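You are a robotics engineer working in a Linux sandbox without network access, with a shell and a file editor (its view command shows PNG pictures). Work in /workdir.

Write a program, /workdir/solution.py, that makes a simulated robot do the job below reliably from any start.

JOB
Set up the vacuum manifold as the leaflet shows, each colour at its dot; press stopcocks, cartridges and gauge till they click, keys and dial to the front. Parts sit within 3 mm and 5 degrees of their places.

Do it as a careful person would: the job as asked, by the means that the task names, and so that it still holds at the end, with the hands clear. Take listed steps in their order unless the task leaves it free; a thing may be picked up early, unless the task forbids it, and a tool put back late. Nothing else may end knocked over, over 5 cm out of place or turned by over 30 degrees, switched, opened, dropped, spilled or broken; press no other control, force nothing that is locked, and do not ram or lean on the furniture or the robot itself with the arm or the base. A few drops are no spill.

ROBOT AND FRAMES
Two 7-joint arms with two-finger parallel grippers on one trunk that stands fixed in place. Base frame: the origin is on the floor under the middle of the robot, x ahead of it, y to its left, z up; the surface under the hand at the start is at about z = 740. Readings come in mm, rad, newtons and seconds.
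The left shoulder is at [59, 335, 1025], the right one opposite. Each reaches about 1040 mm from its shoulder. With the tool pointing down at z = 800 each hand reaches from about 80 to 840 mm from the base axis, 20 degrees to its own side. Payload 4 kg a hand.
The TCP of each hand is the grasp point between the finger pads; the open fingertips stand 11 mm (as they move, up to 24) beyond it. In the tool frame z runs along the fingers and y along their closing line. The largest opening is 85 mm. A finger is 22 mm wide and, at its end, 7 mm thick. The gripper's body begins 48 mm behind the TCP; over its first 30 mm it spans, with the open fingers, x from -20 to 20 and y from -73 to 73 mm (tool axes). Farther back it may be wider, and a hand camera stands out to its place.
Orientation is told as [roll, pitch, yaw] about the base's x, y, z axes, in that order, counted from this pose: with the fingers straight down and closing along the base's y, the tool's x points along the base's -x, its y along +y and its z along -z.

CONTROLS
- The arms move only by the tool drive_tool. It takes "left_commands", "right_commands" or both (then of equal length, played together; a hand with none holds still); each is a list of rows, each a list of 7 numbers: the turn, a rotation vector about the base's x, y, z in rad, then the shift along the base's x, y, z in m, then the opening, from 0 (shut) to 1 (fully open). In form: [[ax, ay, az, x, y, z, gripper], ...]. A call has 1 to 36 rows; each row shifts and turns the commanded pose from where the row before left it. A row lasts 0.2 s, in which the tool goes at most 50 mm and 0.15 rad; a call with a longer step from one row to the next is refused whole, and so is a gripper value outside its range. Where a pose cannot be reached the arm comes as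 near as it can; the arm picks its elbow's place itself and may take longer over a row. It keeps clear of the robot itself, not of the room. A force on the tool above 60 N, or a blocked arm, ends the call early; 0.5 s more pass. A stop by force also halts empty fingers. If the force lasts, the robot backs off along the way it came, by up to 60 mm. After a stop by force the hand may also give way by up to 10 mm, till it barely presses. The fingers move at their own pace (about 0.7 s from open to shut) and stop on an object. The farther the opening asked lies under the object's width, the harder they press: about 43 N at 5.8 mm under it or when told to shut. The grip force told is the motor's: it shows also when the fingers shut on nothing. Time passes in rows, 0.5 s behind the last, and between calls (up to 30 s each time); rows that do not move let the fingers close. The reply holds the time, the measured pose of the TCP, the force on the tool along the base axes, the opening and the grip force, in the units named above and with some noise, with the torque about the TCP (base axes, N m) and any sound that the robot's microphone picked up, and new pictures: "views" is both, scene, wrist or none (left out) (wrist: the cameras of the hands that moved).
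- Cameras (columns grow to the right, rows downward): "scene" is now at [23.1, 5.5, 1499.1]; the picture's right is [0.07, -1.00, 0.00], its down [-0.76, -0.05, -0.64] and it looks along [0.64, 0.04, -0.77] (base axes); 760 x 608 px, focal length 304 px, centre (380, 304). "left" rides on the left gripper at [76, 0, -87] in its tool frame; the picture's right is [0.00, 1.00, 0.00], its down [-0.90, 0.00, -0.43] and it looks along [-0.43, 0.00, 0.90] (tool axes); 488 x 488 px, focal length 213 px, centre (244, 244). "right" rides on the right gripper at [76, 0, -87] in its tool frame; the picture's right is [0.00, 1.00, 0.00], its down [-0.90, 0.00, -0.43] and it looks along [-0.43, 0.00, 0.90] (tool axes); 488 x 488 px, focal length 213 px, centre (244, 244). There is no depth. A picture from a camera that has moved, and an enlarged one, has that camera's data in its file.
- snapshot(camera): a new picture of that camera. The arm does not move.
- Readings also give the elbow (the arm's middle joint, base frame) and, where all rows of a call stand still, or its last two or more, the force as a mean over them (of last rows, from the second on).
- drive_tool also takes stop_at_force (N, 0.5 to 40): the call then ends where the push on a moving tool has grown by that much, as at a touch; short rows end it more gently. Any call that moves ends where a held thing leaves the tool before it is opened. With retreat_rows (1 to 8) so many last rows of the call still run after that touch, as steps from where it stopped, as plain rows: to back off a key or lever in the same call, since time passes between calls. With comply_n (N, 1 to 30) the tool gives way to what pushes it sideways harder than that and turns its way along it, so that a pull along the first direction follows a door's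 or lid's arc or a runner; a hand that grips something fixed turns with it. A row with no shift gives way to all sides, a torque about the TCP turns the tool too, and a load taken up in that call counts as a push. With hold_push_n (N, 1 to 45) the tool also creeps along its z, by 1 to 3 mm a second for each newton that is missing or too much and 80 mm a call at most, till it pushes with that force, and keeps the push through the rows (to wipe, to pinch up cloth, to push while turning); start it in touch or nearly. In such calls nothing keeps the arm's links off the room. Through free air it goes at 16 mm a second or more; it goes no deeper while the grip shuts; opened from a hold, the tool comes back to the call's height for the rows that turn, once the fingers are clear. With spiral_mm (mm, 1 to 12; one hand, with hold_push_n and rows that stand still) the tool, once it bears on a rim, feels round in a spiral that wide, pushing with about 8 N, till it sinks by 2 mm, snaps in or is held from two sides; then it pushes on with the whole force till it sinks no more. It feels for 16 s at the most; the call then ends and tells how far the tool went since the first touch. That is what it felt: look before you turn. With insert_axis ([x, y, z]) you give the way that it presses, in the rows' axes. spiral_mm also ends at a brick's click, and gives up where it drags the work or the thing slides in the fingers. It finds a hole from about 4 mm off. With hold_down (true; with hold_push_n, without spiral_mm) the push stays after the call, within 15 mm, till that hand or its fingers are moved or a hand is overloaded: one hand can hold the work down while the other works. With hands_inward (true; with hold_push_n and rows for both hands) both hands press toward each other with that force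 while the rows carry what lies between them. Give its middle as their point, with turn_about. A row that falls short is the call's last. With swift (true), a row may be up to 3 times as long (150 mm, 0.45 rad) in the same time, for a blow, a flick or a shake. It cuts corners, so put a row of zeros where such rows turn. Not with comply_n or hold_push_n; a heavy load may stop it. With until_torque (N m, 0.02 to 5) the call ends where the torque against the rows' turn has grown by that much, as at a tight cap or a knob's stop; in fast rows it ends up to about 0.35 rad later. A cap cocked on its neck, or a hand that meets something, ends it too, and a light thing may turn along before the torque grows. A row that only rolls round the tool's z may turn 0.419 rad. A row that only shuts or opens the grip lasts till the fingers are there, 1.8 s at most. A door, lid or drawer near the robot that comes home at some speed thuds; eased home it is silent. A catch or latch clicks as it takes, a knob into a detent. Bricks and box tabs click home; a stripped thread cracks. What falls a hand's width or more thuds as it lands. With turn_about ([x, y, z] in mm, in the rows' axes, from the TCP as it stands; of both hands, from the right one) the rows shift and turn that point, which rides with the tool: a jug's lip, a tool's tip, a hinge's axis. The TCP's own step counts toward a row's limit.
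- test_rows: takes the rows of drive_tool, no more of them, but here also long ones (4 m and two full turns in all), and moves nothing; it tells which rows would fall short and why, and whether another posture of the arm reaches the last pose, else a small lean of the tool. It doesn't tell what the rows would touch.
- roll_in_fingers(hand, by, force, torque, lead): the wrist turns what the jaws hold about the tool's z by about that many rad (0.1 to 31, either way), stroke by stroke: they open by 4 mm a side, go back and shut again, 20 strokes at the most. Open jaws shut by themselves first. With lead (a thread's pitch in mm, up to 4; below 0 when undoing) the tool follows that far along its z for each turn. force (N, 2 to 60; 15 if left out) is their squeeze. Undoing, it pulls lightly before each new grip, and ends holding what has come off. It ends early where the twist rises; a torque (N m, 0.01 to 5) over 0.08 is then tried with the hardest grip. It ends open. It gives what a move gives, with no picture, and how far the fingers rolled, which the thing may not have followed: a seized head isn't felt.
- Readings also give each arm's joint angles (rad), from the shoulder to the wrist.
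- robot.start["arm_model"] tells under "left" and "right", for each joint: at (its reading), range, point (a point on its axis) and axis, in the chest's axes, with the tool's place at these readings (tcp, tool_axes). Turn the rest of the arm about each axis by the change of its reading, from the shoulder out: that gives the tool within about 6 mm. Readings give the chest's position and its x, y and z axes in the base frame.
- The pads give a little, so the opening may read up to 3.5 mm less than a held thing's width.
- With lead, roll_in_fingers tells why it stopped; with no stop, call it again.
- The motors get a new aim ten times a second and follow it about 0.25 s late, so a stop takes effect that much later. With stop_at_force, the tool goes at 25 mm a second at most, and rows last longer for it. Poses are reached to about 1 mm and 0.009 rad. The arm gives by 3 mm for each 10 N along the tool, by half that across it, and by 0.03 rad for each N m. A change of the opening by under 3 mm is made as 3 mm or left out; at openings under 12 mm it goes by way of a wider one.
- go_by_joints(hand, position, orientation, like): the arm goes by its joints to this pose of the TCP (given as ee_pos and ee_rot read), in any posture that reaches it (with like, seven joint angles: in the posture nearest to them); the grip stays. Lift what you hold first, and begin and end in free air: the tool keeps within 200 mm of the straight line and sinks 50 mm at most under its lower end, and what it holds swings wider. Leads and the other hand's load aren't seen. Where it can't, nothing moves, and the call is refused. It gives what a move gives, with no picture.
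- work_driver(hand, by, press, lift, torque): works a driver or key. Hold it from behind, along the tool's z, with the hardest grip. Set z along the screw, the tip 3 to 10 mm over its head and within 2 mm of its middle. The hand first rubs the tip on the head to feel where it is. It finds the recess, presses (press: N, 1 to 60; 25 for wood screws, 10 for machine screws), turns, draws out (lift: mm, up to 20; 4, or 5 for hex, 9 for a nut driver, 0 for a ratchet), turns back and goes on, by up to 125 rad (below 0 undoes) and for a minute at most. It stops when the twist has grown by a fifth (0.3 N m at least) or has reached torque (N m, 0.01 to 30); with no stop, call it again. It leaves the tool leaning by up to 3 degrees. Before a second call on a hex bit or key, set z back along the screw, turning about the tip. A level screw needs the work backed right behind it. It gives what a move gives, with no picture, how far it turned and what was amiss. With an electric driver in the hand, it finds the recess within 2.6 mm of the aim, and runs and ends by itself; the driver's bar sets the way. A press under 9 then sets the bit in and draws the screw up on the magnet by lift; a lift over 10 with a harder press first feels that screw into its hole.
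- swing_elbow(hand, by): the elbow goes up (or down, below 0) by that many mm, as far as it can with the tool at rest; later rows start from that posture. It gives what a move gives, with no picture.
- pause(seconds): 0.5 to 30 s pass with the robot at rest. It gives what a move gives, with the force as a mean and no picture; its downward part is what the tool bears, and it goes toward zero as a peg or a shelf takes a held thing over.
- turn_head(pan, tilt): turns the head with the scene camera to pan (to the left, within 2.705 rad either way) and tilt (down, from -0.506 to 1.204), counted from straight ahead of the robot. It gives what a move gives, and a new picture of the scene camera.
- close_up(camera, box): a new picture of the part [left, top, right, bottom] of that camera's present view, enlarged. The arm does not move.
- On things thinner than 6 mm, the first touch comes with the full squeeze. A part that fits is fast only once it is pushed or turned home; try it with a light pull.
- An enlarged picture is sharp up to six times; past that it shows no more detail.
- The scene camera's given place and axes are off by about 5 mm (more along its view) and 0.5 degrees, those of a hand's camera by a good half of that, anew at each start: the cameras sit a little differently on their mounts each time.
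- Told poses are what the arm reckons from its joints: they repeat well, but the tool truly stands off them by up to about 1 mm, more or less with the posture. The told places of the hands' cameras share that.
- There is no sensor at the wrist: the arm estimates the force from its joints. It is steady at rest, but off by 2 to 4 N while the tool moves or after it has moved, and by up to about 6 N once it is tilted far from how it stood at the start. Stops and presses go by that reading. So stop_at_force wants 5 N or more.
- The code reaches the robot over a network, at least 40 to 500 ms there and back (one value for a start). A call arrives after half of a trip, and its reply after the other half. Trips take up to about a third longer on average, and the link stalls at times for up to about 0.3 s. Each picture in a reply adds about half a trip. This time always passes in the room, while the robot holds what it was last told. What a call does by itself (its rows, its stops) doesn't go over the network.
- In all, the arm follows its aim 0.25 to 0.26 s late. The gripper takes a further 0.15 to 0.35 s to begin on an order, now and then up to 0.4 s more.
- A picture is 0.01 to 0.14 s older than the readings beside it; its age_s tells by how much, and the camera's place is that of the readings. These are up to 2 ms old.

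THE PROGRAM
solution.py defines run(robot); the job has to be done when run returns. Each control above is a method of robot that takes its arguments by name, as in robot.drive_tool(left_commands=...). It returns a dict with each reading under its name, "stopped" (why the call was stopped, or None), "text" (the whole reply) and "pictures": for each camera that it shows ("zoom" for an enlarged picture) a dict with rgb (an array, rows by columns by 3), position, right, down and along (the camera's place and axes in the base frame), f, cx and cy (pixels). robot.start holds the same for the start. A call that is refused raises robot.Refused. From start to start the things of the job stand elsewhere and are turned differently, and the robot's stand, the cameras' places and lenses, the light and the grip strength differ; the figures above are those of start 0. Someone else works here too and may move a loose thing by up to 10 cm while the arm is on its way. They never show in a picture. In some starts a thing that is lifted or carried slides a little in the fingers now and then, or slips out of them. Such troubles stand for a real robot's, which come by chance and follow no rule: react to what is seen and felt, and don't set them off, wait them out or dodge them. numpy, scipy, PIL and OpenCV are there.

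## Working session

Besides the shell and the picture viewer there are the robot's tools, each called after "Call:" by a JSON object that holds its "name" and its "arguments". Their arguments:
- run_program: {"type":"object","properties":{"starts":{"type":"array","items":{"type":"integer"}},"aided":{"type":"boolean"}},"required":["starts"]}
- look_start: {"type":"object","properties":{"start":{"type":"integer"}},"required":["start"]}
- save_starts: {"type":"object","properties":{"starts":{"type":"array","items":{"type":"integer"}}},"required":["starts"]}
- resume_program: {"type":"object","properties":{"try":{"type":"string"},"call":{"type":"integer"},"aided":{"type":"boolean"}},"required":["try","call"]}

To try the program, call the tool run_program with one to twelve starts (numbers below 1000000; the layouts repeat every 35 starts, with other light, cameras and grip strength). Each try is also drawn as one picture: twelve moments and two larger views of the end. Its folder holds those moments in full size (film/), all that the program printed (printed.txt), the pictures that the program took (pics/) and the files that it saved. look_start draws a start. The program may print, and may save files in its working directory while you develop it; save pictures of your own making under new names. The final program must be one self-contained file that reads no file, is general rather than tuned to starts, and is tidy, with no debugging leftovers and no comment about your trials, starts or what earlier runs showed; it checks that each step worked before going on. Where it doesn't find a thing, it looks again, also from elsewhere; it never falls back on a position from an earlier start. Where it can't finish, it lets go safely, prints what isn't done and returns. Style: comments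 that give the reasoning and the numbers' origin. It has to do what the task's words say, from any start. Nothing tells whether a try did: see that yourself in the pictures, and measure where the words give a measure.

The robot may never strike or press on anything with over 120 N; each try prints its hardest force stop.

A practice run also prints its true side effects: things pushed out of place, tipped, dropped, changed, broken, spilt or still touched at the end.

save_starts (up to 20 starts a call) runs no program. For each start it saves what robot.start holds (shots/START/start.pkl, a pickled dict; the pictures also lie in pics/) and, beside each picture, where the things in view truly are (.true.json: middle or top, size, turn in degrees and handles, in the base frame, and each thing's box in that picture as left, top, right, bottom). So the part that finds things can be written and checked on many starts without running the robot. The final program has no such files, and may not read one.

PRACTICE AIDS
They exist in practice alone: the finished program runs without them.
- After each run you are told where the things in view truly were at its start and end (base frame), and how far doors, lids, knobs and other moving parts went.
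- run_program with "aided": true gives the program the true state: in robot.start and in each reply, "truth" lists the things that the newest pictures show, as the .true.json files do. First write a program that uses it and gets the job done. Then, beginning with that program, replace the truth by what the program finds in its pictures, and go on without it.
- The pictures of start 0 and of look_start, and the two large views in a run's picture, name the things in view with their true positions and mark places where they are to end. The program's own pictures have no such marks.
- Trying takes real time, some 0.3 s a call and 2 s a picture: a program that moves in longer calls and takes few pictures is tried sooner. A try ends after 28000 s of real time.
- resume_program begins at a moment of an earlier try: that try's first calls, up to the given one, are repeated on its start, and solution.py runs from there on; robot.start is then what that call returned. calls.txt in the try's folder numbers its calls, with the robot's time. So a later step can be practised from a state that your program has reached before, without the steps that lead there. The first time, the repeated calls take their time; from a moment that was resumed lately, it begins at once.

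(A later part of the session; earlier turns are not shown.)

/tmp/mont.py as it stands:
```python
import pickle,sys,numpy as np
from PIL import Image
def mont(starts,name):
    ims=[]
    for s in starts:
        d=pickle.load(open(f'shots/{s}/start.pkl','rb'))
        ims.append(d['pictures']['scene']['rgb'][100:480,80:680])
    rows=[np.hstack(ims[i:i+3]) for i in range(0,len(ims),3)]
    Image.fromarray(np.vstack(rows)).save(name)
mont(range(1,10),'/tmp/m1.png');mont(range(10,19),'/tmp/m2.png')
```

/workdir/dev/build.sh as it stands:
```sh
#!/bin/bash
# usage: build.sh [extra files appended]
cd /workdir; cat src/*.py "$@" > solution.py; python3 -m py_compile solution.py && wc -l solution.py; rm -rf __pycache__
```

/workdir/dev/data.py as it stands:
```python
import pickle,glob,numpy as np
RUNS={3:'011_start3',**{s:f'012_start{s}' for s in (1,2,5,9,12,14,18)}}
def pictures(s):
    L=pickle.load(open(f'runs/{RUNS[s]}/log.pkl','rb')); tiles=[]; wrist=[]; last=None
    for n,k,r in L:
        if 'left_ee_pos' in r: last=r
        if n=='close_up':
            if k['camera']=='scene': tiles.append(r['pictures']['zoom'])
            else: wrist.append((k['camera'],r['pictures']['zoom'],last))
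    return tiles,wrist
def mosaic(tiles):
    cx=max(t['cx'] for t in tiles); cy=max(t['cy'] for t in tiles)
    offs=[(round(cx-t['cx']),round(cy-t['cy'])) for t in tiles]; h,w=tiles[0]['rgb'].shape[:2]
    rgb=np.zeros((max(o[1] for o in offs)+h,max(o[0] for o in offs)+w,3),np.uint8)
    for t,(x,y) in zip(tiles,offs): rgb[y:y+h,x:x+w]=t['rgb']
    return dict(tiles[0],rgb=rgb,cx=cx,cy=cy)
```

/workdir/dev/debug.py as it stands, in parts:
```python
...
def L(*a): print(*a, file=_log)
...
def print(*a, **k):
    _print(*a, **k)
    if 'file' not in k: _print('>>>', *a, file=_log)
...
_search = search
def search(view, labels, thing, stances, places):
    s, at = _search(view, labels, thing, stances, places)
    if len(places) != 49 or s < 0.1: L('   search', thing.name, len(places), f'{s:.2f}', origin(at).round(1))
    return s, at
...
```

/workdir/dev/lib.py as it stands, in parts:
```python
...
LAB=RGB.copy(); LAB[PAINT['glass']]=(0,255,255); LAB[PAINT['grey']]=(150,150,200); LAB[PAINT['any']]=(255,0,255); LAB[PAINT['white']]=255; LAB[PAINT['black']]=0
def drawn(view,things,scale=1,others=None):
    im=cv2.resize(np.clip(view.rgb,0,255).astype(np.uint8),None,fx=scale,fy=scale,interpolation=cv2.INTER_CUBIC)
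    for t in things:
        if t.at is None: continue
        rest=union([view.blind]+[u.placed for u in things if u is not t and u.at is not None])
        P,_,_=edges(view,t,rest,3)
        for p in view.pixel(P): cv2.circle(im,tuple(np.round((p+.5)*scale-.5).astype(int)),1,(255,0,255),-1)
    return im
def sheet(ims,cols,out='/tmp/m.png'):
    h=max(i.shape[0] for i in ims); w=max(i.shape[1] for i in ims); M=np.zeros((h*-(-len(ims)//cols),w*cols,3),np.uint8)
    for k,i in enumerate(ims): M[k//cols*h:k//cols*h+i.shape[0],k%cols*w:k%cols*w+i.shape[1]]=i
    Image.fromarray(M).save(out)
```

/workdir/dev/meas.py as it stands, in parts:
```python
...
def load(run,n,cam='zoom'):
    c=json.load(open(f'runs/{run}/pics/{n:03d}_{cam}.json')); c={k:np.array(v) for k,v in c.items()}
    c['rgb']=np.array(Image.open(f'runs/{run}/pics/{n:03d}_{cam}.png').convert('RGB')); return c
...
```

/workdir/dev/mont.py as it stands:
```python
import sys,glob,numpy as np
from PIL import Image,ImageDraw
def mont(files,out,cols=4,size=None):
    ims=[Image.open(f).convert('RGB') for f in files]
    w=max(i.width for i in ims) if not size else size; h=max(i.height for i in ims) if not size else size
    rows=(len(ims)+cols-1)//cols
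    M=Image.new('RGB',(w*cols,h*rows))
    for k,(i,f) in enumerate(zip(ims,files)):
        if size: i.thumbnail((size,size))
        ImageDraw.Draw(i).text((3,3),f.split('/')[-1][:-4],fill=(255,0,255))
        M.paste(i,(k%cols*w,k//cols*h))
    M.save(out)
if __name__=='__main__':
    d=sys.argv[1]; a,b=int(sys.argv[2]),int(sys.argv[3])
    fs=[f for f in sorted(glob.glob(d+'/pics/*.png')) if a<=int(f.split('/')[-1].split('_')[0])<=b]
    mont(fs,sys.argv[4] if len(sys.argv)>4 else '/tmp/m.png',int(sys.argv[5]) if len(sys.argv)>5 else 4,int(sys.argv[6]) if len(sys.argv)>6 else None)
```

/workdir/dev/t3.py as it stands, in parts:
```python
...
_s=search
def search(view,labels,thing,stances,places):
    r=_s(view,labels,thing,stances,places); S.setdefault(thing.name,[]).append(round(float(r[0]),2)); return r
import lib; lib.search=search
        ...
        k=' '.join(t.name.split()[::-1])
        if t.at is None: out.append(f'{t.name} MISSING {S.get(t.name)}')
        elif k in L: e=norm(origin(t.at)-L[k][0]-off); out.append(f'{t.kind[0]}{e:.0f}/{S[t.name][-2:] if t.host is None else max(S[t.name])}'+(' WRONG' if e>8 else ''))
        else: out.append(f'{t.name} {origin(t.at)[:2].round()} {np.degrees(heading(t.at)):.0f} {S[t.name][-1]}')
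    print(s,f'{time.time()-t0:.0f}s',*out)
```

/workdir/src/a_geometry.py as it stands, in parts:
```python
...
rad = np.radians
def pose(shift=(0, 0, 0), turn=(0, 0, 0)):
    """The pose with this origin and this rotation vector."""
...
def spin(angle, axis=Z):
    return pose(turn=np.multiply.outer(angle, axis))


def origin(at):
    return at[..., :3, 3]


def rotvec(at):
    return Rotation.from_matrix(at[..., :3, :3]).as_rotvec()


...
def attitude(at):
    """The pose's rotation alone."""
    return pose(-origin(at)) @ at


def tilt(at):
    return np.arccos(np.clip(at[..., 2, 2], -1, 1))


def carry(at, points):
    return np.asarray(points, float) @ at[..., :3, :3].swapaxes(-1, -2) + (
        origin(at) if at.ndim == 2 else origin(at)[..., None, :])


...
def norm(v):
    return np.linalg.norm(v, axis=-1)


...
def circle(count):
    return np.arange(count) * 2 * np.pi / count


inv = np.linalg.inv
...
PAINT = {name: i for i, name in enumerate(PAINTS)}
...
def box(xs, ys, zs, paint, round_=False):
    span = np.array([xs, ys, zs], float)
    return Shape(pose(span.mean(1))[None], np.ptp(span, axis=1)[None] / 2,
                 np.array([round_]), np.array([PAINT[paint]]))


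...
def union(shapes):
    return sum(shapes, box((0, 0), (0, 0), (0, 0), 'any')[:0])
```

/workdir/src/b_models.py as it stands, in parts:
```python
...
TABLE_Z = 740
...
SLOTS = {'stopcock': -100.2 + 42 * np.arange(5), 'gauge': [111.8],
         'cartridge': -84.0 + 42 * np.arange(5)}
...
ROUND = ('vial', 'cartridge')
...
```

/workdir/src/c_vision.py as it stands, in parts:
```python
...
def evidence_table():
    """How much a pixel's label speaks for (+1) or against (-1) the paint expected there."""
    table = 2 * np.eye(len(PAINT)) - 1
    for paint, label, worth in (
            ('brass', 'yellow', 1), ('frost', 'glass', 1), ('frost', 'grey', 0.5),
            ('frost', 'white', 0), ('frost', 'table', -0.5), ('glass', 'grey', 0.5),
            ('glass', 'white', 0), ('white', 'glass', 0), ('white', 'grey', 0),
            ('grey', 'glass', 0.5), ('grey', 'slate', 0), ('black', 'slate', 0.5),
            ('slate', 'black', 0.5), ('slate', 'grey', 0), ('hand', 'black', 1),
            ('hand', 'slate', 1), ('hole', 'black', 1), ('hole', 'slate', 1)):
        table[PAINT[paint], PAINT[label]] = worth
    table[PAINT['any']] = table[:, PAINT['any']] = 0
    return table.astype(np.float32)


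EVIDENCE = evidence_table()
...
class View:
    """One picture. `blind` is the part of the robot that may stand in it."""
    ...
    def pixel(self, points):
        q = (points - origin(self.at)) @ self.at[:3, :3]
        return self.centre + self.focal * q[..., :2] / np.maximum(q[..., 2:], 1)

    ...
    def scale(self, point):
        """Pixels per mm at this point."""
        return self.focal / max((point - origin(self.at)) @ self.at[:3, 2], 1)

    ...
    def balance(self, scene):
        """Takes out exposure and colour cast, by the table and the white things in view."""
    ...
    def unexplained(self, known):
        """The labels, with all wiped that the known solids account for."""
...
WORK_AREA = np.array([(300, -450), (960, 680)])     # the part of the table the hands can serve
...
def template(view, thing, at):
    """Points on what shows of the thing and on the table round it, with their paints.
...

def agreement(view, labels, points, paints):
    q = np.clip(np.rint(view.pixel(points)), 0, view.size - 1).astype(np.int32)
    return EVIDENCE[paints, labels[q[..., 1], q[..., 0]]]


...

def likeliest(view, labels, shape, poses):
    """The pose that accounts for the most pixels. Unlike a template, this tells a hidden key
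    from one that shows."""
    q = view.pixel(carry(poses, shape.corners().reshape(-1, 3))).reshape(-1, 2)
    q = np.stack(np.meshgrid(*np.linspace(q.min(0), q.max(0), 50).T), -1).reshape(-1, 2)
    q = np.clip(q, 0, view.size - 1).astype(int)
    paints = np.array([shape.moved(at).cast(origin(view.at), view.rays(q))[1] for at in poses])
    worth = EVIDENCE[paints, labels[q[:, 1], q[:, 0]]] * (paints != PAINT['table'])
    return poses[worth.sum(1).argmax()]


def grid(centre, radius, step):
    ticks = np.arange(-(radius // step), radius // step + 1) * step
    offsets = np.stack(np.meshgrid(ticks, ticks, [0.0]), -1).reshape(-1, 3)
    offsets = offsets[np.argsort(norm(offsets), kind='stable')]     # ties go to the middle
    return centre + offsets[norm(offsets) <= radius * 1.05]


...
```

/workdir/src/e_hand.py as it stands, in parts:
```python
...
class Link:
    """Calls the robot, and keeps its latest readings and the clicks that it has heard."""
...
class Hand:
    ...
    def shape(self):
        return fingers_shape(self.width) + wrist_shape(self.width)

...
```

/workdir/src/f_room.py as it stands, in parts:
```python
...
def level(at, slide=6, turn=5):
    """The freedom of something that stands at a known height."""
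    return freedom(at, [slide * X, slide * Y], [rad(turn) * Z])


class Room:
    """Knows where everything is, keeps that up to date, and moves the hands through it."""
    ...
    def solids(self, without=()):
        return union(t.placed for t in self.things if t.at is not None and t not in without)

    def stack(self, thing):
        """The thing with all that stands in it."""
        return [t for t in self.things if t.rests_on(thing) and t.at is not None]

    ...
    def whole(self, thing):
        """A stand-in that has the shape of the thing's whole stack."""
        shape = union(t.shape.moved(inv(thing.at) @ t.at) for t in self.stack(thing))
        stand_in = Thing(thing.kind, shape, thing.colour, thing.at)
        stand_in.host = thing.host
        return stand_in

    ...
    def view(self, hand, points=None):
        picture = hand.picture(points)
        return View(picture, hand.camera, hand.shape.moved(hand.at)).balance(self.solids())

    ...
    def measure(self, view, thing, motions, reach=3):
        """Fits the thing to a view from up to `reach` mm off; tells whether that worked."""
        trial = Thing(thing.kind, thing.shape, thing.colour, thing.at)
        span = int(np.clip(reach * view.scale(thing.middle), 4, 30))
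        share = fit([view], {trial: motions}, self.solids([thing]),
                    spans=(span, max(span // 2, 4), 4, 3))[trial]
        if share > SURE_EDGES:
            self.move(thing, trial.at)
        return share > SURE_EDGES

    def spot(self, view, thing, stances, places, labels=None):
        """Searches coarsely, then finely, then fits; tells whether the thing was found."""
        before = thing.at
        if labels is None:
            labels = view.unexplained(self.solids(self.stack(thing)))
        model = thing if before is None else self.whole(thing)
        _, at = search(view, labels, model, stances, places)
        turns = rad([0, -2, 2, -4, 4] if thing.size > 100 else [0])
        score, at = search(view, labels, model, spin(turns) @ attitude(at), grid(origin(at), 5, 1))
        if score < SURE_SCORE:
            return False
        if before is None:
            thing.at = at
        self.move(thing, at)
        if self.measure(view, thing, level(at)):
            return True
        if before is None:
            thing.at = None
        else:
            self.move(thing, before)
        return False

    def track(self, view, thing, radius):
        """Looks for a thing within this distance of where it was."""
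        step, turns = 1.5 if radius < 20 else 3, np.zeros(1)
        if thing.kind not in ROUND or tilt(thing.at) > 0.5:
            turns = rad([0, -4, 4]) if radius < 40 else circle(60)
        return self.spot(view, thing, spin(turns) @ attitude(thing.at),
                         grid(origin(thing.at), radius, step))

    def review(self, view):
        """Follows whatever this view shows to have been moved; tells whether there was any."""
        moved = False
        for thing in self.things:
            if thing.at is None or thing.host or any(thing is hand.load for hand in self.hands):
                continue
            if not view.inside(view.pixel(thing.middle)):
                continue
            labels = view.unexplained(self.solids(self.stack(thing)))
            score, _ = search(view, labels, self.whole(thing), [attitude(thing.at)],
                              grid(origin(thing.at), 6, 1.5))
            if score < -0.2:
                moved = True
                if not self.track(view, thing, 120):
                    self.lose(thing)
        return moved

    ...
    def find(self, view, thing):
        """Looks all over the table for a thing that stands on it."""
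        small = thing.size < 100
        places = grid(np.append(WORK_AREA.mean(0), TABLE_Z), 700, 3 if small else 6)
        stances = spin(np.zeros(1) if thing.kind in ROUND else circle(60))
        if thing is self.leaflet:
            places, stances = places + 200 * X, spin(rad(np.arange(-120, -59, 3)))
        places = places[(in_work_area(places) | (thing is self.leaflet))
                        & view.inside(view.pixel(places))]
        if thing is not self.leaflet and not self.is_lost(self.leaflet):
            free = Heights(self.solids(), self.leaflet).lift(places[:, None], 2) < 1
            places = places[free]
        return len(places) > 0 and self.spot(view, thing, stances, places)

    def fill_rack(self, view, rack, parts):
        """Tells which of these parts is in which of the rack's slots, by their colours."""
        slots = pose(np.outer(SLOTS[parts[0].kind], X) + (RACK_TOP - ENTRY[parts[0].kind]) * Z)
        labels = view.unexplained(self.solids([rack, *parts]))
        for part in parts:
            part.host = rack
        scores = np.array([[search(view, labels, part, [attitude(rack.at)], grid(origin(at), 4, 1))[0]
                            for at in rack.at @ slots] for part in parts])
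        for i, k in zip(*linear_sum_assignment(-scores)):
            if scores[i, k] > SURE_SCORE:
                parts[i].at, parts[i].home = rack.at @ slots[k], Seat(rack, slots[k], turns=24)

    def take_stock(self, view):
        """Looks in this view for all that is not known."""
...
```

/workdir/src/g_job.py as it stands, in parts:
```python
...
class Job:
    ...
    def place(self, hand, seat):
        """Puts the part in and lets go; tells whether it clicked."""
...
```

```bash
cd /workdir && python3 - <<'E'
p='src/c_vision.py'; s=open(p).read()
a=s.index('def agreement('); b=s.index('def likeliest(')
s=s[:a]+'''def matches(view, labels, thing, stances, places, slack=0):
    """The best of all stances (poses), each shifted to all places, as (score, pose), best first.
    A score runs from -1 to 1 and is 0 for what is hidden. A paint may show `slack` mm off its
    place. Most places are dropped after a few points."""
    paints = np.unique([*thing.shape.paint, PAINT['table']])
    reach = np.ones((2 * int(slack * view.scale(places.mean(0))) + 1,) * 2, np.uint8)
    worth = np.array([cv2.dilate(EVIDENCE[paint][labels], reach) for paint in paints])
    results = []
    for stance in stances:
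        points, paint = template(view, thing, pose(places.mean(0)) @ stance)
        layer = np.searchsorted(paints, paint)
        spots, total = places + origin(stance), np.zeros(len(places))
        for a, b in ((0, 10), (10, 26), (26, 60), (60, None)):
            keep = np.argsort(-total, kind='stable')[:max(len(total) // 6, 60) if a else None]
            spots, total = spots[keep], total[keep]
            q = np.clip(np.rint(view.pixel(spots[:, None] + points[a:b])), 0, view.size - 1).astype(int)
            total += worth[layer[a:b], q[..., 1], q[..., 0]].sum(1)
        results += zip(total / max(len(points), 1), pose(spots) @ attitude(stance))
    return sorted(results, key=lambda result: -result[0])


def search(view, labels, thing, stances, places, step):
    """The best (score, pose), for places `step` mm apart. The five best matches that differ
    are gone over again more finely."""
    leads = []
    for _, at in matches(view, labels, thing, stances, places, 0.8 * step):
        if len(leads) < 5 and all(norm(origin(at) - origin(lead)) > 15 or
                                  norm(rotvec(at @ inv(lead))) > 0.3 for lead in leads):
            leads.append(at)
    turns = spin(rad([0, -2, 2, -4, 4, -6, 6] if thing.size > 100 else [0]))
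    return max((matches(view, labels, thing, turns @ attitude(at), grid(origin(at), 2 * step, 1))[0]
                for at in leads), key=lambda result: result[0])


'''+s[b:]
s=s.replace("    return table.astype(np.float32)\n","    return table.astype(np.float32)\n")
open(p,'w').write(s)
p='src/f_room.py'; s=open(p).read()
s=s.replace('''    def spot(self, view, thing, stances, places, labels=None):
        """Searches coarsely, then finely, then fits; tells whether the thing was found."""
        before = thing.at
        if labels is None:
            labels = view.unexplained(self.solids(self.stack(thing)))
        model = thing if before is None else self.whole(thing)
        _, at = search(view, labels, model, stances, places)
        turns = rad([0, -2, 2, -4, 4] if thing.size > 100 else [0])
        score, at = search(view, labels, model, spin(turns) @ attitude(at), grid(origin(at), 5, 1))
''','''    def spot(self, view, thing, stances, places, step):
        """Searches by colours, then fits the edges; tells whether the thing was found."""
        before = thing.at
        labels = view.unexplained(self.solids(self.stack(thing)))
        score, at = search(view, labels, thing if before is None else self.whole(thing),
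                           stances, places, step)
''')
s=s.replace('''        step, turns = 1.5 if radius < 20 else 3, np.zeros(1)
        if thing.kind not in ROUND or tilt(thing.at) > 0.5:
            turns = rad([0, -4, 4]) if radius < 40 else circle(60)
        return self.spot(view, thing, spin(turns) @ attitude(thing.at),
                         grid(origin(thing.at), radius, step))''','''        step = 2 if radius < 40 else 4
        turned = radius >= 40 and (thing.kind not in ROUND or tilt(thing.at) > 0.5)
        return self.spot(view, thing, spin(circle(60 if turned else 1)) @ attitude(thing.at),
                         grid(origin(thing.at), radius, step), step)''')
s=s.replace('''            score, _ = search(view, labels, self.whole(thing), [attitude(thing.at)],
                              grid(origin(thing.at), 6, 1.5))''','''            score, _ = matches(view, labels, self.whole(thing), [attitude(thing.at)],
                               grid(origin(thing.at), 6, 1.5))[0]''')
s=s.replace('''        small = thing.size < 100
        places = grid(np.append(WORK_AREA.mean(0), TABLE_Z), 700, 3 if small else 6)''','''        step = 3 if thing.size < 100 else 6
        places = grid(np.append(WORK_AREA.mean(0), TABLE_Z), 700, step)''')
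s=s.replace("self.spot(view, thing, stances, places)\n","self.spot(view, thing, stances, places, step)\n")
s=s.replace('''[search(view, labels, part, [attitude(rack.at)], grid(origin(at), 4, 1))[0]''','''[matches(view, labels, part, [attitude(rack.at)], grid(origin(at), 4, 1))[0][0]''')
open(p,'w').write(s)
p='dev/debug.py'; s=open(p).read()
s=s.replace("def search(view, labels, thing, stances, places):\n    s, at = _search(view, labels, thing, stances, places)\n    if len(places) != 49 or s < 0.1: L(","def search(view, labels, thing, stances, places, step):\n    s, at = _search(view, labels, thing, stances, places, step)\n    L(")
open(p,'w').write(s)
p='dev/t3.py'; s=open(p).read()
s=s.replace("def search(view,labels,thing,stances,places):\n    r=_s(view,labels,thing,stances,places)","def search(view,labels,thing,*a):\n    r=_s(view,labels,thing,*a)")
s=s.replace("{S[t.name][-2:] if t.host is None else max(S[t.name])}","{' '.join(map(str,S.get(t.name,[])))}").replace("{S[t.name][-1]}","{S.get(t.name)}")
open(p,'w').write(s)
E
python3 dev/t3.py 1 2 3 5 9 12 14 18
```

```text
1 12s b0/0.51 q0.89 p3/0.54 q0.98 leaflet [789.  67.] -93 [0.81, 'q0.88'] rack [ 425. -184.] -112 [0.58, 'q0.89', 0.9, 'q0.75'] rack [ 636. -180.] 87 [0.58, 'q0.89', 0.9, 'q0.75'] g4/ red stopcock MISSING None yellow stopcock MISSING None s2/ s2/ black stopcock MISSING None c6/ c5/ c5/ c5/ c6/ c2/0.78 q0.93 v2/0.73 q1.00 v3/0.64 q0.85 v0/0.78 q0.88 v2/0.4 q0.91 v2/0.59 q0.99
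2 12s b0/0.62 q0.88 p2/0.69 q0.97 leaflet [896.  24.] -89 [0.74, 'q0.96'] rack [ 644. -149.] -82 [0.61, 'q0.85', 0.79, 'q0.89'] rack [ 756. -206.] 99 [0.61, 'q0.85', 0.79, 'q0.89'] g4/ red stopcock MISSING None s3/ s2/ s4/ s2/ c4/ c3/ c3/ c2/ c4/ c2/0.78 q0.95 v3/0.64 q0.86 v2/0.61 q0.77 v2/0.53 q0.94 v2/0.5 q0.93 v3/0.55 q0.90
3 12s b0/0.56 q0.91 p4/0.67 q0.97 leaflet [896. 245.] -83 [0.7, 'q0.86'] rack [541. -54.] -88 [0.59, 'q0.88', 0.75, 'q0.85'] rack [ 661. -143.] 97 [0.59, 'q0.88', 0.75, 'q0.85'] g6/ red stopcock MISSING None s4/ s4/ s4/ s4/ c5/ c4/ c3/ c3/ c4/ c7/0.77 q0.87 v2/0.79 q0.96 v3/0.67 q0.90 v6/0.69 q0.74 v2/0.57 q0.80 v1/0.75 q0.88
5 13s b0/0.63 q0.88 p0/0.57 q0.94 leaflet [871.  41.] -89 [0.71, 'q0.75'] rack [ 526. -248.] -66 [0.48, 'q0.63', 0.92, 'q0.82'] rack [ 688. -225.] 80 [0.48, 'q0.63', 0.92, 'q0.82'] g2/ s4/ s2/ green stopcock MISSING None s2/ s3/ c2/ c2/ c3/ c3/ c2/ c1/0.59 q0.88 v1/0.75 q0.90 v1/0.72 q0.83 v2/0.77 q0.84 v0/0.46 q0.83 v1/0.68 q0.94
9 12s b0/0.55 q0.89 p3/0.68 q0.96 leaflet [927.  43.] -89 [0.73, 'q0.94'] rack [ 591. -229.] -78 [0.32, 'q0.90', 0.71, 'q0.76'] rack [ 687. -269.] 90 [0.32, 'q0.90', 0.71, 'q0.76'] g4/ s6/ s4/ s7/ s4/ s5/ c4/ c4/ c4/ c3/ c4/ c3/0.95 q0.74 v1/0.71 q0.88 v3/0.61 q0.94 v1/0.72 q0.74 v1/0.41 q0.91 v1/0.56 q0.87
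12 12s b0/0.62 q0.96 p5/0.76 q0.97 leaflet [827. 137.] -95 [0.63, 'q0.67'] rack [ 542. -158.] -96 [0.65, 'q0.87', 0.72, 'q0.86'] rack [ 654. -115.] -76 [0.65, 'q0.87', 0.72, 'q0.86'] g4/ red stopcock MISSING None s2/ s4/ s2/ s2/ c2/ c2/ c2/ c2/ c2/ c4/0.73 q0.71 v1/0.72 q0.90 v1/0.69 q0.84 v2/0.55 q0.80 v0/0.46 q0.88 v4/0.72 q0.93
14 12s b0/0.6 q0.81 p5/0.74 q0.84 leaflet [818.  68.] -87 [0.7, 'q0.71'] rack [ 451. -115.] -62 [0.57, 'q0.94', 0.93, 'q0.83'] rack [594. -89.] 96 [0.57, 'q0.94', 0.93, 'q0.83'] g8/ s4/ s5/ s4/ s6/ s5/ c5/ c3/ c3/ c2/ c4/ c4/0.78 q0.75 v2/0.73 q0.87 v2/0.72 q0.90 v3/0.68 q0.89 v8/0.61 q0.79 v2/0.59 q0.90
18 13s b0/0.6 q0.81 p4/0.64 q0.98 leaflet [937. 161.] -91 [0.64, 'q0.75'] rack [ 631. -129.] -88 [0.61, 'q0.83', 0.86, 'q0.80'] rack [ 755. -138.] 91 [0.61, 'q0.83', 0.86, 'q0.80'] g8/ red stopcock MISSING None s5/ green stopcock MISSING None s5/ s5/ c6/ c6/ c6/ c6/ c6/ c7/0.84 q0.65 v2/0.73 q0.88 v3/0.77 q0.85 v3/0.69 q0.93 v2/0.4 q0.70 v2/0.6 q0.88
```

```bash
cd /workdir && cat > dev/t4.py <<'E'
from lib import *
from data import *
import pickle
class Rb: Refused=Exception
ims=[]
for s in map(int,sys.argv[1:]):
    rb=Rb(); rb.start=pickle.load(open(f'shots/{s}/start.pkl','rb')); room=Room(Link(rb))
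    t,wr=pictures(s); v=View(mosaic(t),room.camera,union([])).balance(box((0,1),(0,1),(-2,-1),'any'))
    room.take_stock(v); r=room.racks[0]
    p=v.pixel(origin(r.at)).astype(int); c=np.s_[p[1]-110:p[1]+90,p[0]-230:p[0]+230]
    ims+=[cv2.resize(drawn(v,room.things)[c],None,fx=2,fy=2),cv2.resize(LAB[v.labels][c].astype(np.uint8),None,fx=2,fy=2,interpolation=0)]
    labels=v.unexplained(room.solids([r,*room.stopcocks]))
    print(np.array([[matches(v,labels,part,[attitude(r.at)],grid(carry(r.at,(x,0,8.5)),4,1))[0][0] for x in SLOTS['stopcock']] for part in room.stopcocks]))
sheet(ims,2)
E
python3 dev/t4.py 1 5 18
```

```text
[[-0.53  0.11 -0.58 -0.64 -0.52]
 [-0.53 -0.66 -0.58  0.14 -0.52]
 [ 0.4  -0.66 -0.58 -0.64 -0.52]
 [-0.53 -0.66 -0.58 -0.64  0.29]
 [-0.32 -0.55  0.19 -0.59 -0.31]]
[[-0.49  0.28 -0.5  -0.51 -0.5 ]
 [-0.49 -0.52 -0.5   0.39 -0.5 ]
 [ 0.12 -0.52 -0.5  -0.51 -0.5 ]
 [-0.49 -0.52 -0.5  -0.51  0.44]
 [-0.49 -0.52  0.34 -0.51 -0.38]]
[[-0.64  0.15 -0.59 -0.58 -0.5 ]
 [-0.64 -0.64 -0.59  0.23 -0.5 ]
 [ 0.16 -0.64 -0.59 -0.58 -0.5 ]
 [-0.64 -0.64 -0.59 -0.58  0.27]
 [-0.42 -0.61  0.31 -0.58 -0.37]]
```

View /tmp/m.png

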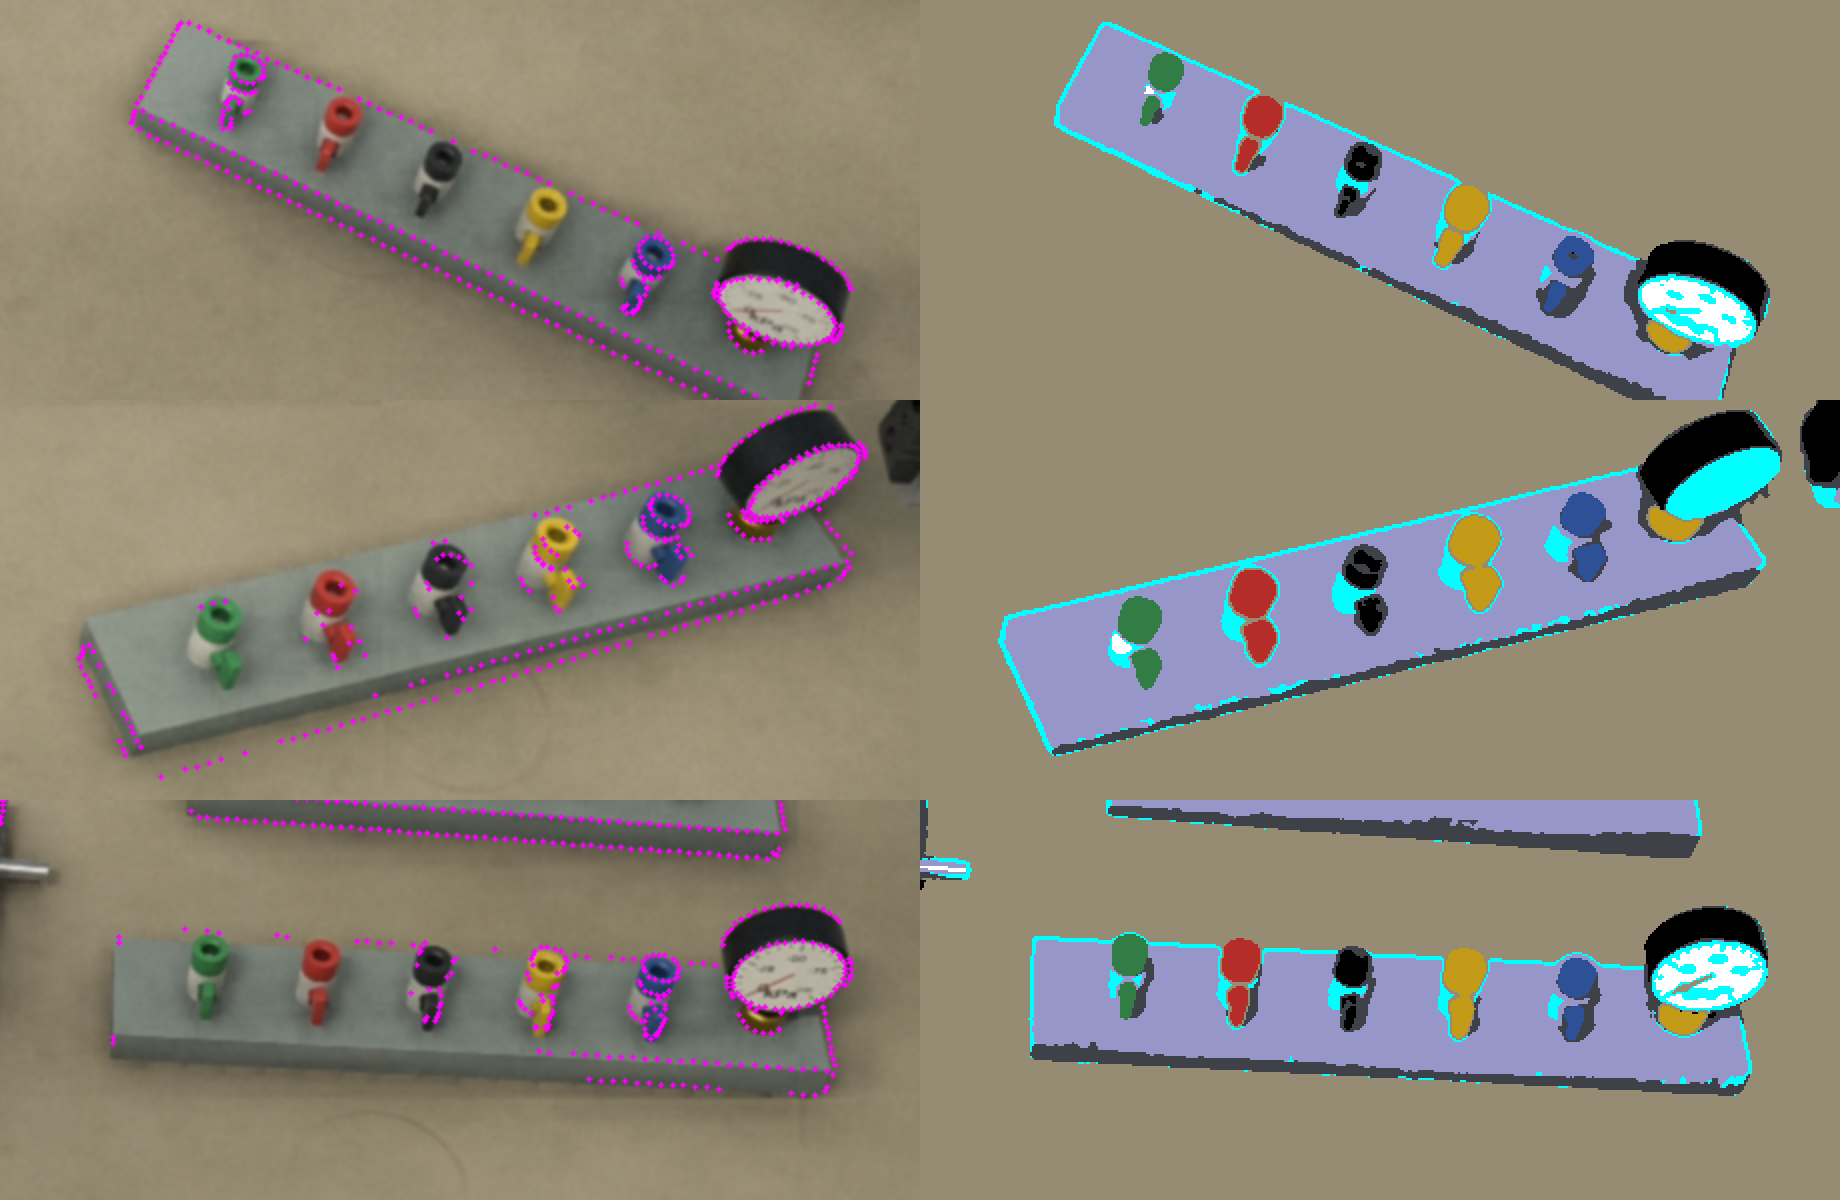

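```bash
cd /workdir && python3 - <<'E'
p='src/c_vision.py'; s=open(p).read()
s=s.replace("('white', 'glass', 0), ('white', 'grey', 0),","('white', 'glass', 0.5), ('white', 'grey', 0),").replace("('grey', 'slate', 0),","('grey', 'slate', 0.5),")
s=s.replace("turns = spin(rad([0, -2, 2, -4, 4, -6, 6] if thing.size > 100 else [0]))","turns = spin(rad(sorted(np.arange(-6, 7, 1.5), key=abs) if thing.size > 100 else [0]))")
open(p,'w').write(s)
p='src/f_room.py'; s=open(p).read()
s=s.replace("if self.measure(view, thing, level(at)):","if self.measure(view, thing, level(at), reach=2 + thing.size / 30):")
s=s.replace("spans=(span, max(span // 2, 4), 4, 3))","spans=(span, span, max(span // 2, 4), 4, 3))")
s=s.replace('''[matches(view, labels, part, [attitude(rack.at)], grid(origin(at), 4, 1))[0][0]
                            for at in rack.at @ slots] for part in parts])''','''[matches(view, labels, part, [attitude(rack.at)], grid(origin(at), 5, 1), 1)[0][0]
                            for at in rack.at @ slots] for part in parts])''')
open(p,'w').write(s)
E
python3 dev/t3.py 1 5 9 18 | cut -c1-330; dev/build.sh dev/debug.py
```

```text
1 12s b0/0.52 q0.89 p3/0.6 q0.98 leaflet [789.  67.] -93 [0.86, 'q0.88'] rack [ 428. -186.] -114 [0.62, 'q0.88', 0.88, 'q0.82'] rack [ 636. -177.] 87 [0.62, 'q0.88', 0.88, 'q0.82'] g4/ s4/ s2/ s6/ s2/ s3/ c4/ c3/ c2/ c2/ c3/ c2/0.76 q0.93 v2/0.73 q1.00 v3/0.62 q0.89 v0/0.78 q0.88 v2/0.4 q0.95 v2/0.59 q0.99
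5 12s b0/0.63 q0.88 p0/0.59 q0.94 leaflet [871.  41.] -89 [0.78, 'q0.77'] rack [ 526. -248.] -66 [0.6, 'q0.77', 0.92, 'q0.82'] rack [ 688. -225.] 80 [0.6, 'q0.77', 0.92, 'q0.82'] g2/ s4/ s2/ s6/ s2/ s3/ c2/ c2/ c3/ c3/ c2/ c1/0.54 q0.88 v1/0.75 q0.90 v1/0.72 q0.86 v2/0.77 q0.84 v0/0.49 q0.83 v1/0.68 q0.94
9 13s b0/0.56 q0.89 p3/0.66 q0.96 leaflet [927.  43.] -89 [0.81, 'q0.94'] rack [ 591. -229.] -78 [0.45, 'q0.90', 0.73, 'q0.77'] rack [ 687. -269.] 90 [0.45, 'q0.90', 0.73, 'q0.77'] g4/ s6/ s4/ s7/ s4/ s5/ c4/ c4/ c4/ c3/ c4/ c3/0.95 q0.74 v1/0.71 q0.88 v3/0.61 q0.94 v1/0.72 q0.77 v1/0.44 q0.88 v1/0.56 q0.87
18 13s b0/0.61 q0.81 p4/0.69 q0.98 leaflet [937. 161.] -91 [0.71, 'q0.75'] rack [ 628. -128.] -87 [0.65, 'q0.83', 0.89, 'q0.84'] rack [ 755. -134.] 91 [0.65, 'q0.83', 0.89, 'q0.84'] g7/ s4/ s5/ s4/ s5/ s5/ c3/ c2/ c2/ c2/ c2/ c3/0.83 q0.65 v2/0.73 q0.88 v3/0.77 q0.82 v3/0.69 q0.93 v2/0.4 q0.70 v2/0.6 q0.88
1578 solution.py
```

Call:
{"name": "run_program", "arguments": {"starts": [0]}}

```text
start 0: the program ran to its end; ended at 153 s after 74 calls; force stops 0; side effects: none; picture: runs/013_start0/film.png
truly, at the start (base frame, mm): manifold base middle [551.0, 89.0, 759.0], turned -172.0 degrees; red catch vial middle [768.0, -178.0, 766.0], turned -8.0 degrees; yellow catch vial middle [843.0, 216.0, 766.0], turned -2.0 degrees; green catch vial middle [815.0, -82.0, 766.0], turned -72.0 degrees; blue catch vial middle [746.0, 172.0, 766.0], turned -84.0 degrees; black catch vial middle [768.0, 107.0, 766.0], turned 121.0 degrees; glass chamber middle [534.0, 310.0, 775.0], turned -118.0 degrees; manifold top plate middle [776.0, 379.0, 754.0], turned 77.0 degrees; red luer stopcock middle [602.0, -95.0, 765.0], turned -95.0 degrees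; red silica cartridge middle [697.0, -345.0, 780.0], turned -94.0 degrees; yellow luer stopcock middle [595.0, -179.0, 765.0], turned -95.0 degrees; yellow silica cartridge middle [702.0, -261.0, 780.0], turned -94.0 degrees; green luer stopcock middle [606.0, -54.0, 765.0], turned -95.0 degrees; green silica cartridge middle [705.0, -219.0, 780.0], turned -94.0 degrees; blue luer stopcock middle [592.0, -221.0, 765.0], turned -95.0 degrees; blue silica cartridge middle [707.0, -177.0, 780.0], turned -94.0 degrees
truly, at the end (base frame, mm): manifold base middle [551.0, 89.0, 759.0], turned -172.0 degrees; red catch vial middle [768.0, -178.0, 766.0], turned -8.0 degrees; yellow catch vial middle [843.0, 216.0, 766.0], turned -2.0 degrees; green catch vial middle [815.0, -82.0, 766.0], turned -72.0 degrees; blue catch vial middle [746.0, 172.0, 766.0], turned -84.0 degrees; black catch vial middle [768.0, 107.0, 766.0], turned 121.0 degrees; glass chamber middle [534.0, 310.0, 775.0], turned -118.0 degrees; manifold top plate middle [776.0, 379.0, 754.0], turned 77.0 degrees; red luer stopcock middle [602.0, -95.0, 765.0], turned -95.0 degrees; red silica cartridge middle [697.0, -345.0, 780.0], turned -94.0 degrees; yellow luer stopcock middle [595.0, -179.0, 765.0], turned -95.0 degrees; yellow silica cartridge middle [702.0, -261.0, 780.0], turned -94.0 degrees; green luer stopcock middle [606.0, -54.0, 765.0], turned -95.0 degrees; green silica cartridge middle [705.0, -219.0, 780.0], turned -94.0 degrees; blue luer stopcock middle [592.0, -221.0, 765.0], turned -95.0 degrees; blue silica cartridge middle [707.0, -177.0, 780.0], turned -94.0 degrees
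something near the blue vial has been moved
something near the blue vial has been moved
something near the blue vial has been moved
something near the blue vial has been moved
something near the blue vial has been moved
something near the blue vial has been moved
gave up on the blue vial
```

```bash
cd /workdir && cat > dev/ov.py <<'E'
import sys,glob
sys.path.insert(0,'/workdir/dev')
from mont import mont
d=glob.glob(f'/workdir/runs/{sys.argv[1]}*')[0]
fs=[(glob.glob(f'{d}/ov/{int(n):03d}.jpg')+glob.glob(f'{d}/pics/{int(n):03d}_*.png'))[0] for n in sys.argv[2:]]
mont(fs,'/tmp/m.png',min(4,len(fs)),488)
E
cut -c1-210 runs/013_start0/log.txt | sed -n '1,400p' | grep -v "close_up {'camera': 'scene'" | awk 'NR<=8 || NR>38' | head -95
```

```text
1 t8 l go_by 1 [0 0 0] at [512.9, 178.1, 1000.1] F [2.7, 0.5, -0.1] w 85.1 0.1
2 t16 r go_by 1 [0 0 0] at [490.3, -233.7, 1000.0] F [-1.1, -1.9, 1.3] w 85.1 0.0
3 t19 l drive 12 [-132.9  381.9   -0.2] at [379.9, 559.9, 999.9] F [1.8, -1.1, 0.4] w 85.1 0.1
4 t20 r drive 4 [-70.3 -96.3   0.2] at [420.0, -330.1, 1000.2] F [-0.8, 0.3, 0.1] w 85.1 0.0
5 turn_head {'pan': 0.14, 'tilt': 0.9}
== survey cpu0
   search base 20601 0.62 [558.  94. 740.]
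   fit base q0.94 d [-0.61 -1.29  0.  ] [ 0.   0.  -0.7] at [557.4  92.7 740. ] -171.7
17 close_up {'camera': 'left', 'box': [117, 96, 343, 322]}
   search base 777 0.51 [564.3  87.5 740. ]
   fit base q0.65 d [-0.6   0.28  0.  ] [ 0.   0.  -1.2] at [563.7  87.8 740. ] -171.5
18 t56 l drive 20 [-219.4  476.   100.6] at [379.5, 560.0, 999.9] F [2.6, 0.6, 0.0] w 85.1 0.0 q [-0.353, 0.251, 0.354, 1.733, -0.099, 1.173, 0.119]
19 t60 r drive 17 [  83.8  366.2 -100.5] at [504.0, 36.3, 899.7] F [-1.3, 0.3, 0.2] w 85.1 0.1 q [0.682, 0.592, -0.003, 1.571, -0.005, 0.719, -1.285]
20 close_up {'camera': 'right', 'box': [95, 65, 335, 305]}
   search base 777 0.53 [563.7  90.8 740. ]
   fit base q0.85 d [-0.65 -0.06  0.  ] [ 0.   0.  -0.1] at [563.1  90.7 740. ] -171.6
21 t64 r drive 18 [ -0.8 102.9  -0.2] at [503.6, 139.2, 900.3] F [-0.6, 0.2, 2.8] w 85.1 0.0 q [0.709, 0.953, -0.288, 0.84, 0.237, 1.374, -0.22]
22 close_up {'camera': 'right', 'box': [194, 31, 466, 303]}
   search base 777 0.66 [562.1  90.7 740. ]
   fit base q0.98 d [0.47 0.11 0.  ] [ 0.   0.  -0.1] at [562.6  90.8 740. ] -171.7
23 t69 r drive 18 [-50.9 -99.8  -0.8] at [452.2, 39.4, 898.7] F [-0.3, -1.1, 1.5] w 85.1 0.0 q [0.374, 0.606, -0.597, 1.689, 0.552, 0.737, 0.803]
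24 t70 r swing 1 [0 0 0] at [452.2, 39.2, 898.6] F [-1.3, -2.8, 1.0] w 85.1 0.0
25 close_up {'camera': 'right', 'box': [179, 91, 402, 314]}
   search base 777 0.68 [561.6  90.8 740. ]
   fit base q0.99 d [-0.36 -0.47  0.  ] [ 0.  0. -0.] at [561.2  90.3 740. ] -171.7
   fit base q0.81 d [ 0.4  -0.88  0.  ] [ 0.   0.  -0.2] at [561.6  89.5 740. ] -171.9
   fit plate q0.98 d [6.03 1.37 0.  ] [ 0.   0.  -0.4] at [779.  378.4 740. ] 76.5
   fit rack q0.79 d [2.7  3.67 0.  ] [ 0.   0.  -0.5] at [ 602.7 -155.8  740. ] -95.0
   fit rack q0.93 d [2.48 2.71 0.  ] [ 0.   0.  -0.3] at [ 702.5 -263.7  740. ] 86.3
   mount [2.93 1.75 5.31] [0.28 0.06 0.2 ]
   mount [-2.03  0.46 -2.85] [-0.21 -0.31  0.06]
   mount [1.67 0.28 2.05] [-0.01 -0.19  0.32]
   search leaflet 89 0.73 [897.7  42.  740. ]
   fit leaflet q0.97 d [4.77 0.48 0.  ] [ 0.   0.  -0.3] at [902.5  42.5 740. ] -90.4
   search chamber 89 0.86 [536.9 310.1 740. ]
   fit chamber q0.90 d [-2.02 -0.35  0.  ] [ 0.   0.  -0.3] at [534.9 309.7 740. ] -118.4
   search red vial 89 0.69 [ 768.7 -179.5  740. ]
   fit red vial q0.86 d [-0.21 -0.66  0.  ] [ 0.   0.  -0.1] at [ 768.5 -180.1  740. ] -0.4
   search yellow vial 89 0.65 [845.9 216.2 740. ]
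   fit yellow vial q0.94 d [ 1.47 -0.86  0.  ] [0.  0.  6.8] at [847.3 215.3 740. ] 14.7
   search green vial 89 0.76 [813.8 -82.2 740. ]
   fit green vial q0.85 d [ 2.14 -1.13  0.  ] [ 0.   0.  -5.6] at [816.  -83.3 740. ] -11.9
   search blue vial 89 0.46 [744.8 170.9 740. ]
   fit blue vial q0.86 d [2.63 0.55 0.  ] [0.  0.  7.4] at [747.4 171.5 740. ] 14.5
   search black vial 89 0.61 [770.2 105.8 740. ]
   fit black vial q0.93 d [-0.61 -0.41  0.  ] [0.  0.  7.5] at [769.6 105.4 740. ] 15.5
== install blue vial cpu17
== pick blue vial cpu17
== plan blue vial cpu17
   plan left cost 0.2 width 17.3 lean 15 direct
26 t79 r drive 25 [ -32.2 -369.2  101.4] at [420.0, -330.3, 999.4] F [-2.0, -0.1, 1.1] w 85.1 0.1 q [0.26, 0.176, 0.311, 1.829, -0.058, 1.148, 0.072]
27 t84 l drive 22 [ 317.8 -488.5 -173.9] at [697.1, 71.7, 825.2] F [1.4, 0.9, 0.4] w 25.3 0.0 q [0.51, 0.939, 0.175, 1.131, -0.049, 0.846, -0.386]
28 snapshot {'camera': 'left'}
   search black vial 3081 0.00 [892.6  95.4 740. ]
>>> something near the blue vial has been moved
== survey cpu18
29 t89 l drive 22 [-317.1  488.3  174.8] at [380.0, 560.1, 999.8] F [2.4, 0.8, 1.0] w 25.3 0.1 q [-0.351, 0.25, 0.347, 1.737, -0.089, 1.166, 0.115]
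   search black vial 70453 0.65 [769. 105. 740.]
   fit black vial q0.91 d [0.59 0.41 0.  ] [ 0.  0. -7.] at [769.6 105.4 740. ] -7.0
== pick blue vial cpu19
== plan blue vial cpu19
   plan left cost 0.2 width 17.3 lean 15 direct
36 t96 l drive 22 [ 317.4 -488.6 -173.8] at [697.6, 71.4, 825.5] F [1.5, 3.1, 0.5] w 25.3 0.2 q [0.508, 0.939, 0.173, 1.131, -0.052, 0.845, -0.389]
37 snapshot {'camera': 'left'}
   search black vial 3081 0.00 [891.6 121.4 740. ]
>>> something near the blue vial has been moved
== survey cpu20
38 t102 l drive 22 [-317.6  488.6  174.5] at [379.8, 560.0, 1000.0] F [1.4, 0.2, 1.7] w 25.3 0.0 q [-0.356, 0.251, 0.344, 1.735, -0.093, 1.169, 0.122]
   search black vial 70453 0.61 [769. 105. 740.]
   fit black vial q0.93 d [0.62 0.4  0.  ] [ 0.   0.  -7.1] at [769.6 105.4 740. ] -7.1
== pick blue vial cpu21
== plan blue vial cpu21
   plan left cost 0.2 width 17.3 lean 15 direct
45 t109 l drive 22 [ 317.6 -488.5 -174. ] at [697.6, 70.9, 825.9] F [2.1, -0.7, 0.7] w 25.3 0.0 q [0.515, 0.934, 0.175, 1.143, -0.04, 0.831, -0.401]
46 snapshot {'camera': 'left'}
   search black vial 3081 0.09 [745.6 172.4 740. ]
>>> something near the blue vial has been moved
== survey cpu22
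47 t114 l drive 22 [-317.6  489.1  174.1] at [380.1, 560.0, 999.9] F [2.9, 0.8, 0.2] w 25.3 0.1 q [-0.358, 0.255, 0.34, 1.728, -0.089, 1.178, 0.115]
   search black vial 70453 0.63 [769. 105. 740.]
   fit black vial q0.93 d [0.61 0.39 0.  ] [ 0.   0.  -7.4] at [769.6 105.4 740. ] -7.4
== pick blue vial cpu23
== plan blue vial cpu23
   plan left cost 0.2 width 17.3 lean 15 direct
54 t122 l drive 22 [ 317.3 -488.5 -173.9] at [697.3, 72.0, 825.4] F [1.4, 0.8, 0.6] w 25.3 0.0 q [0.508, 0.934, 0.166, 1.143, -0.038, 0.831, -0.391]
55 snapshot {'camera': 'left'}
   search black vial 3081 0.12 [745.6 170.4 740. ]
>>> something near the blue vial has been moved
== survey cpu24
56 t127 l drive 22 [-317.3  488.   174.6] at [379.6, 559.5, 999.8] F [1.1, 1.1, 0.2] w 25.3 0.1 q [-0.365, 0.253, 0.335, 1.73, -0.093, 1.175, 0.11]
   search black vial 70453 0.59 [771. 106. 740.]
   fit black vial q0.91 d [-1.42 -0.58  0.  ] [ 0.   0.  -6.1] at [769.6 105.4 740. ] -6.1
== pick blue vial cpu25
== plan blue vial cpu25
   plan left cost 0.2 width 17.3 lean 15 direct
```

```bash
cd /workdir && python3 dev/ov.py 013 13 17 22 28
```

```text
Traceback (most recent call last):
  File "/workdir/dev/ov.py", line 5, in <module>
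    fs=[(glob.glob(f'{d}/ov/{int(n):03d}.jpg')+glob.glob(f'{d}/pics/{int(n):03d}_*.png'))[0] for n in sys.argv[2:]]
        ~~~~~~~~~~~~~~~~~~~~~~~~~~~~~~~~~~~~~~~~~~~~~~~~~~~~~~~~~~~~~~~~~~~~~~~~~~~~~~~~~^^^
IndexError: list index out of range
```

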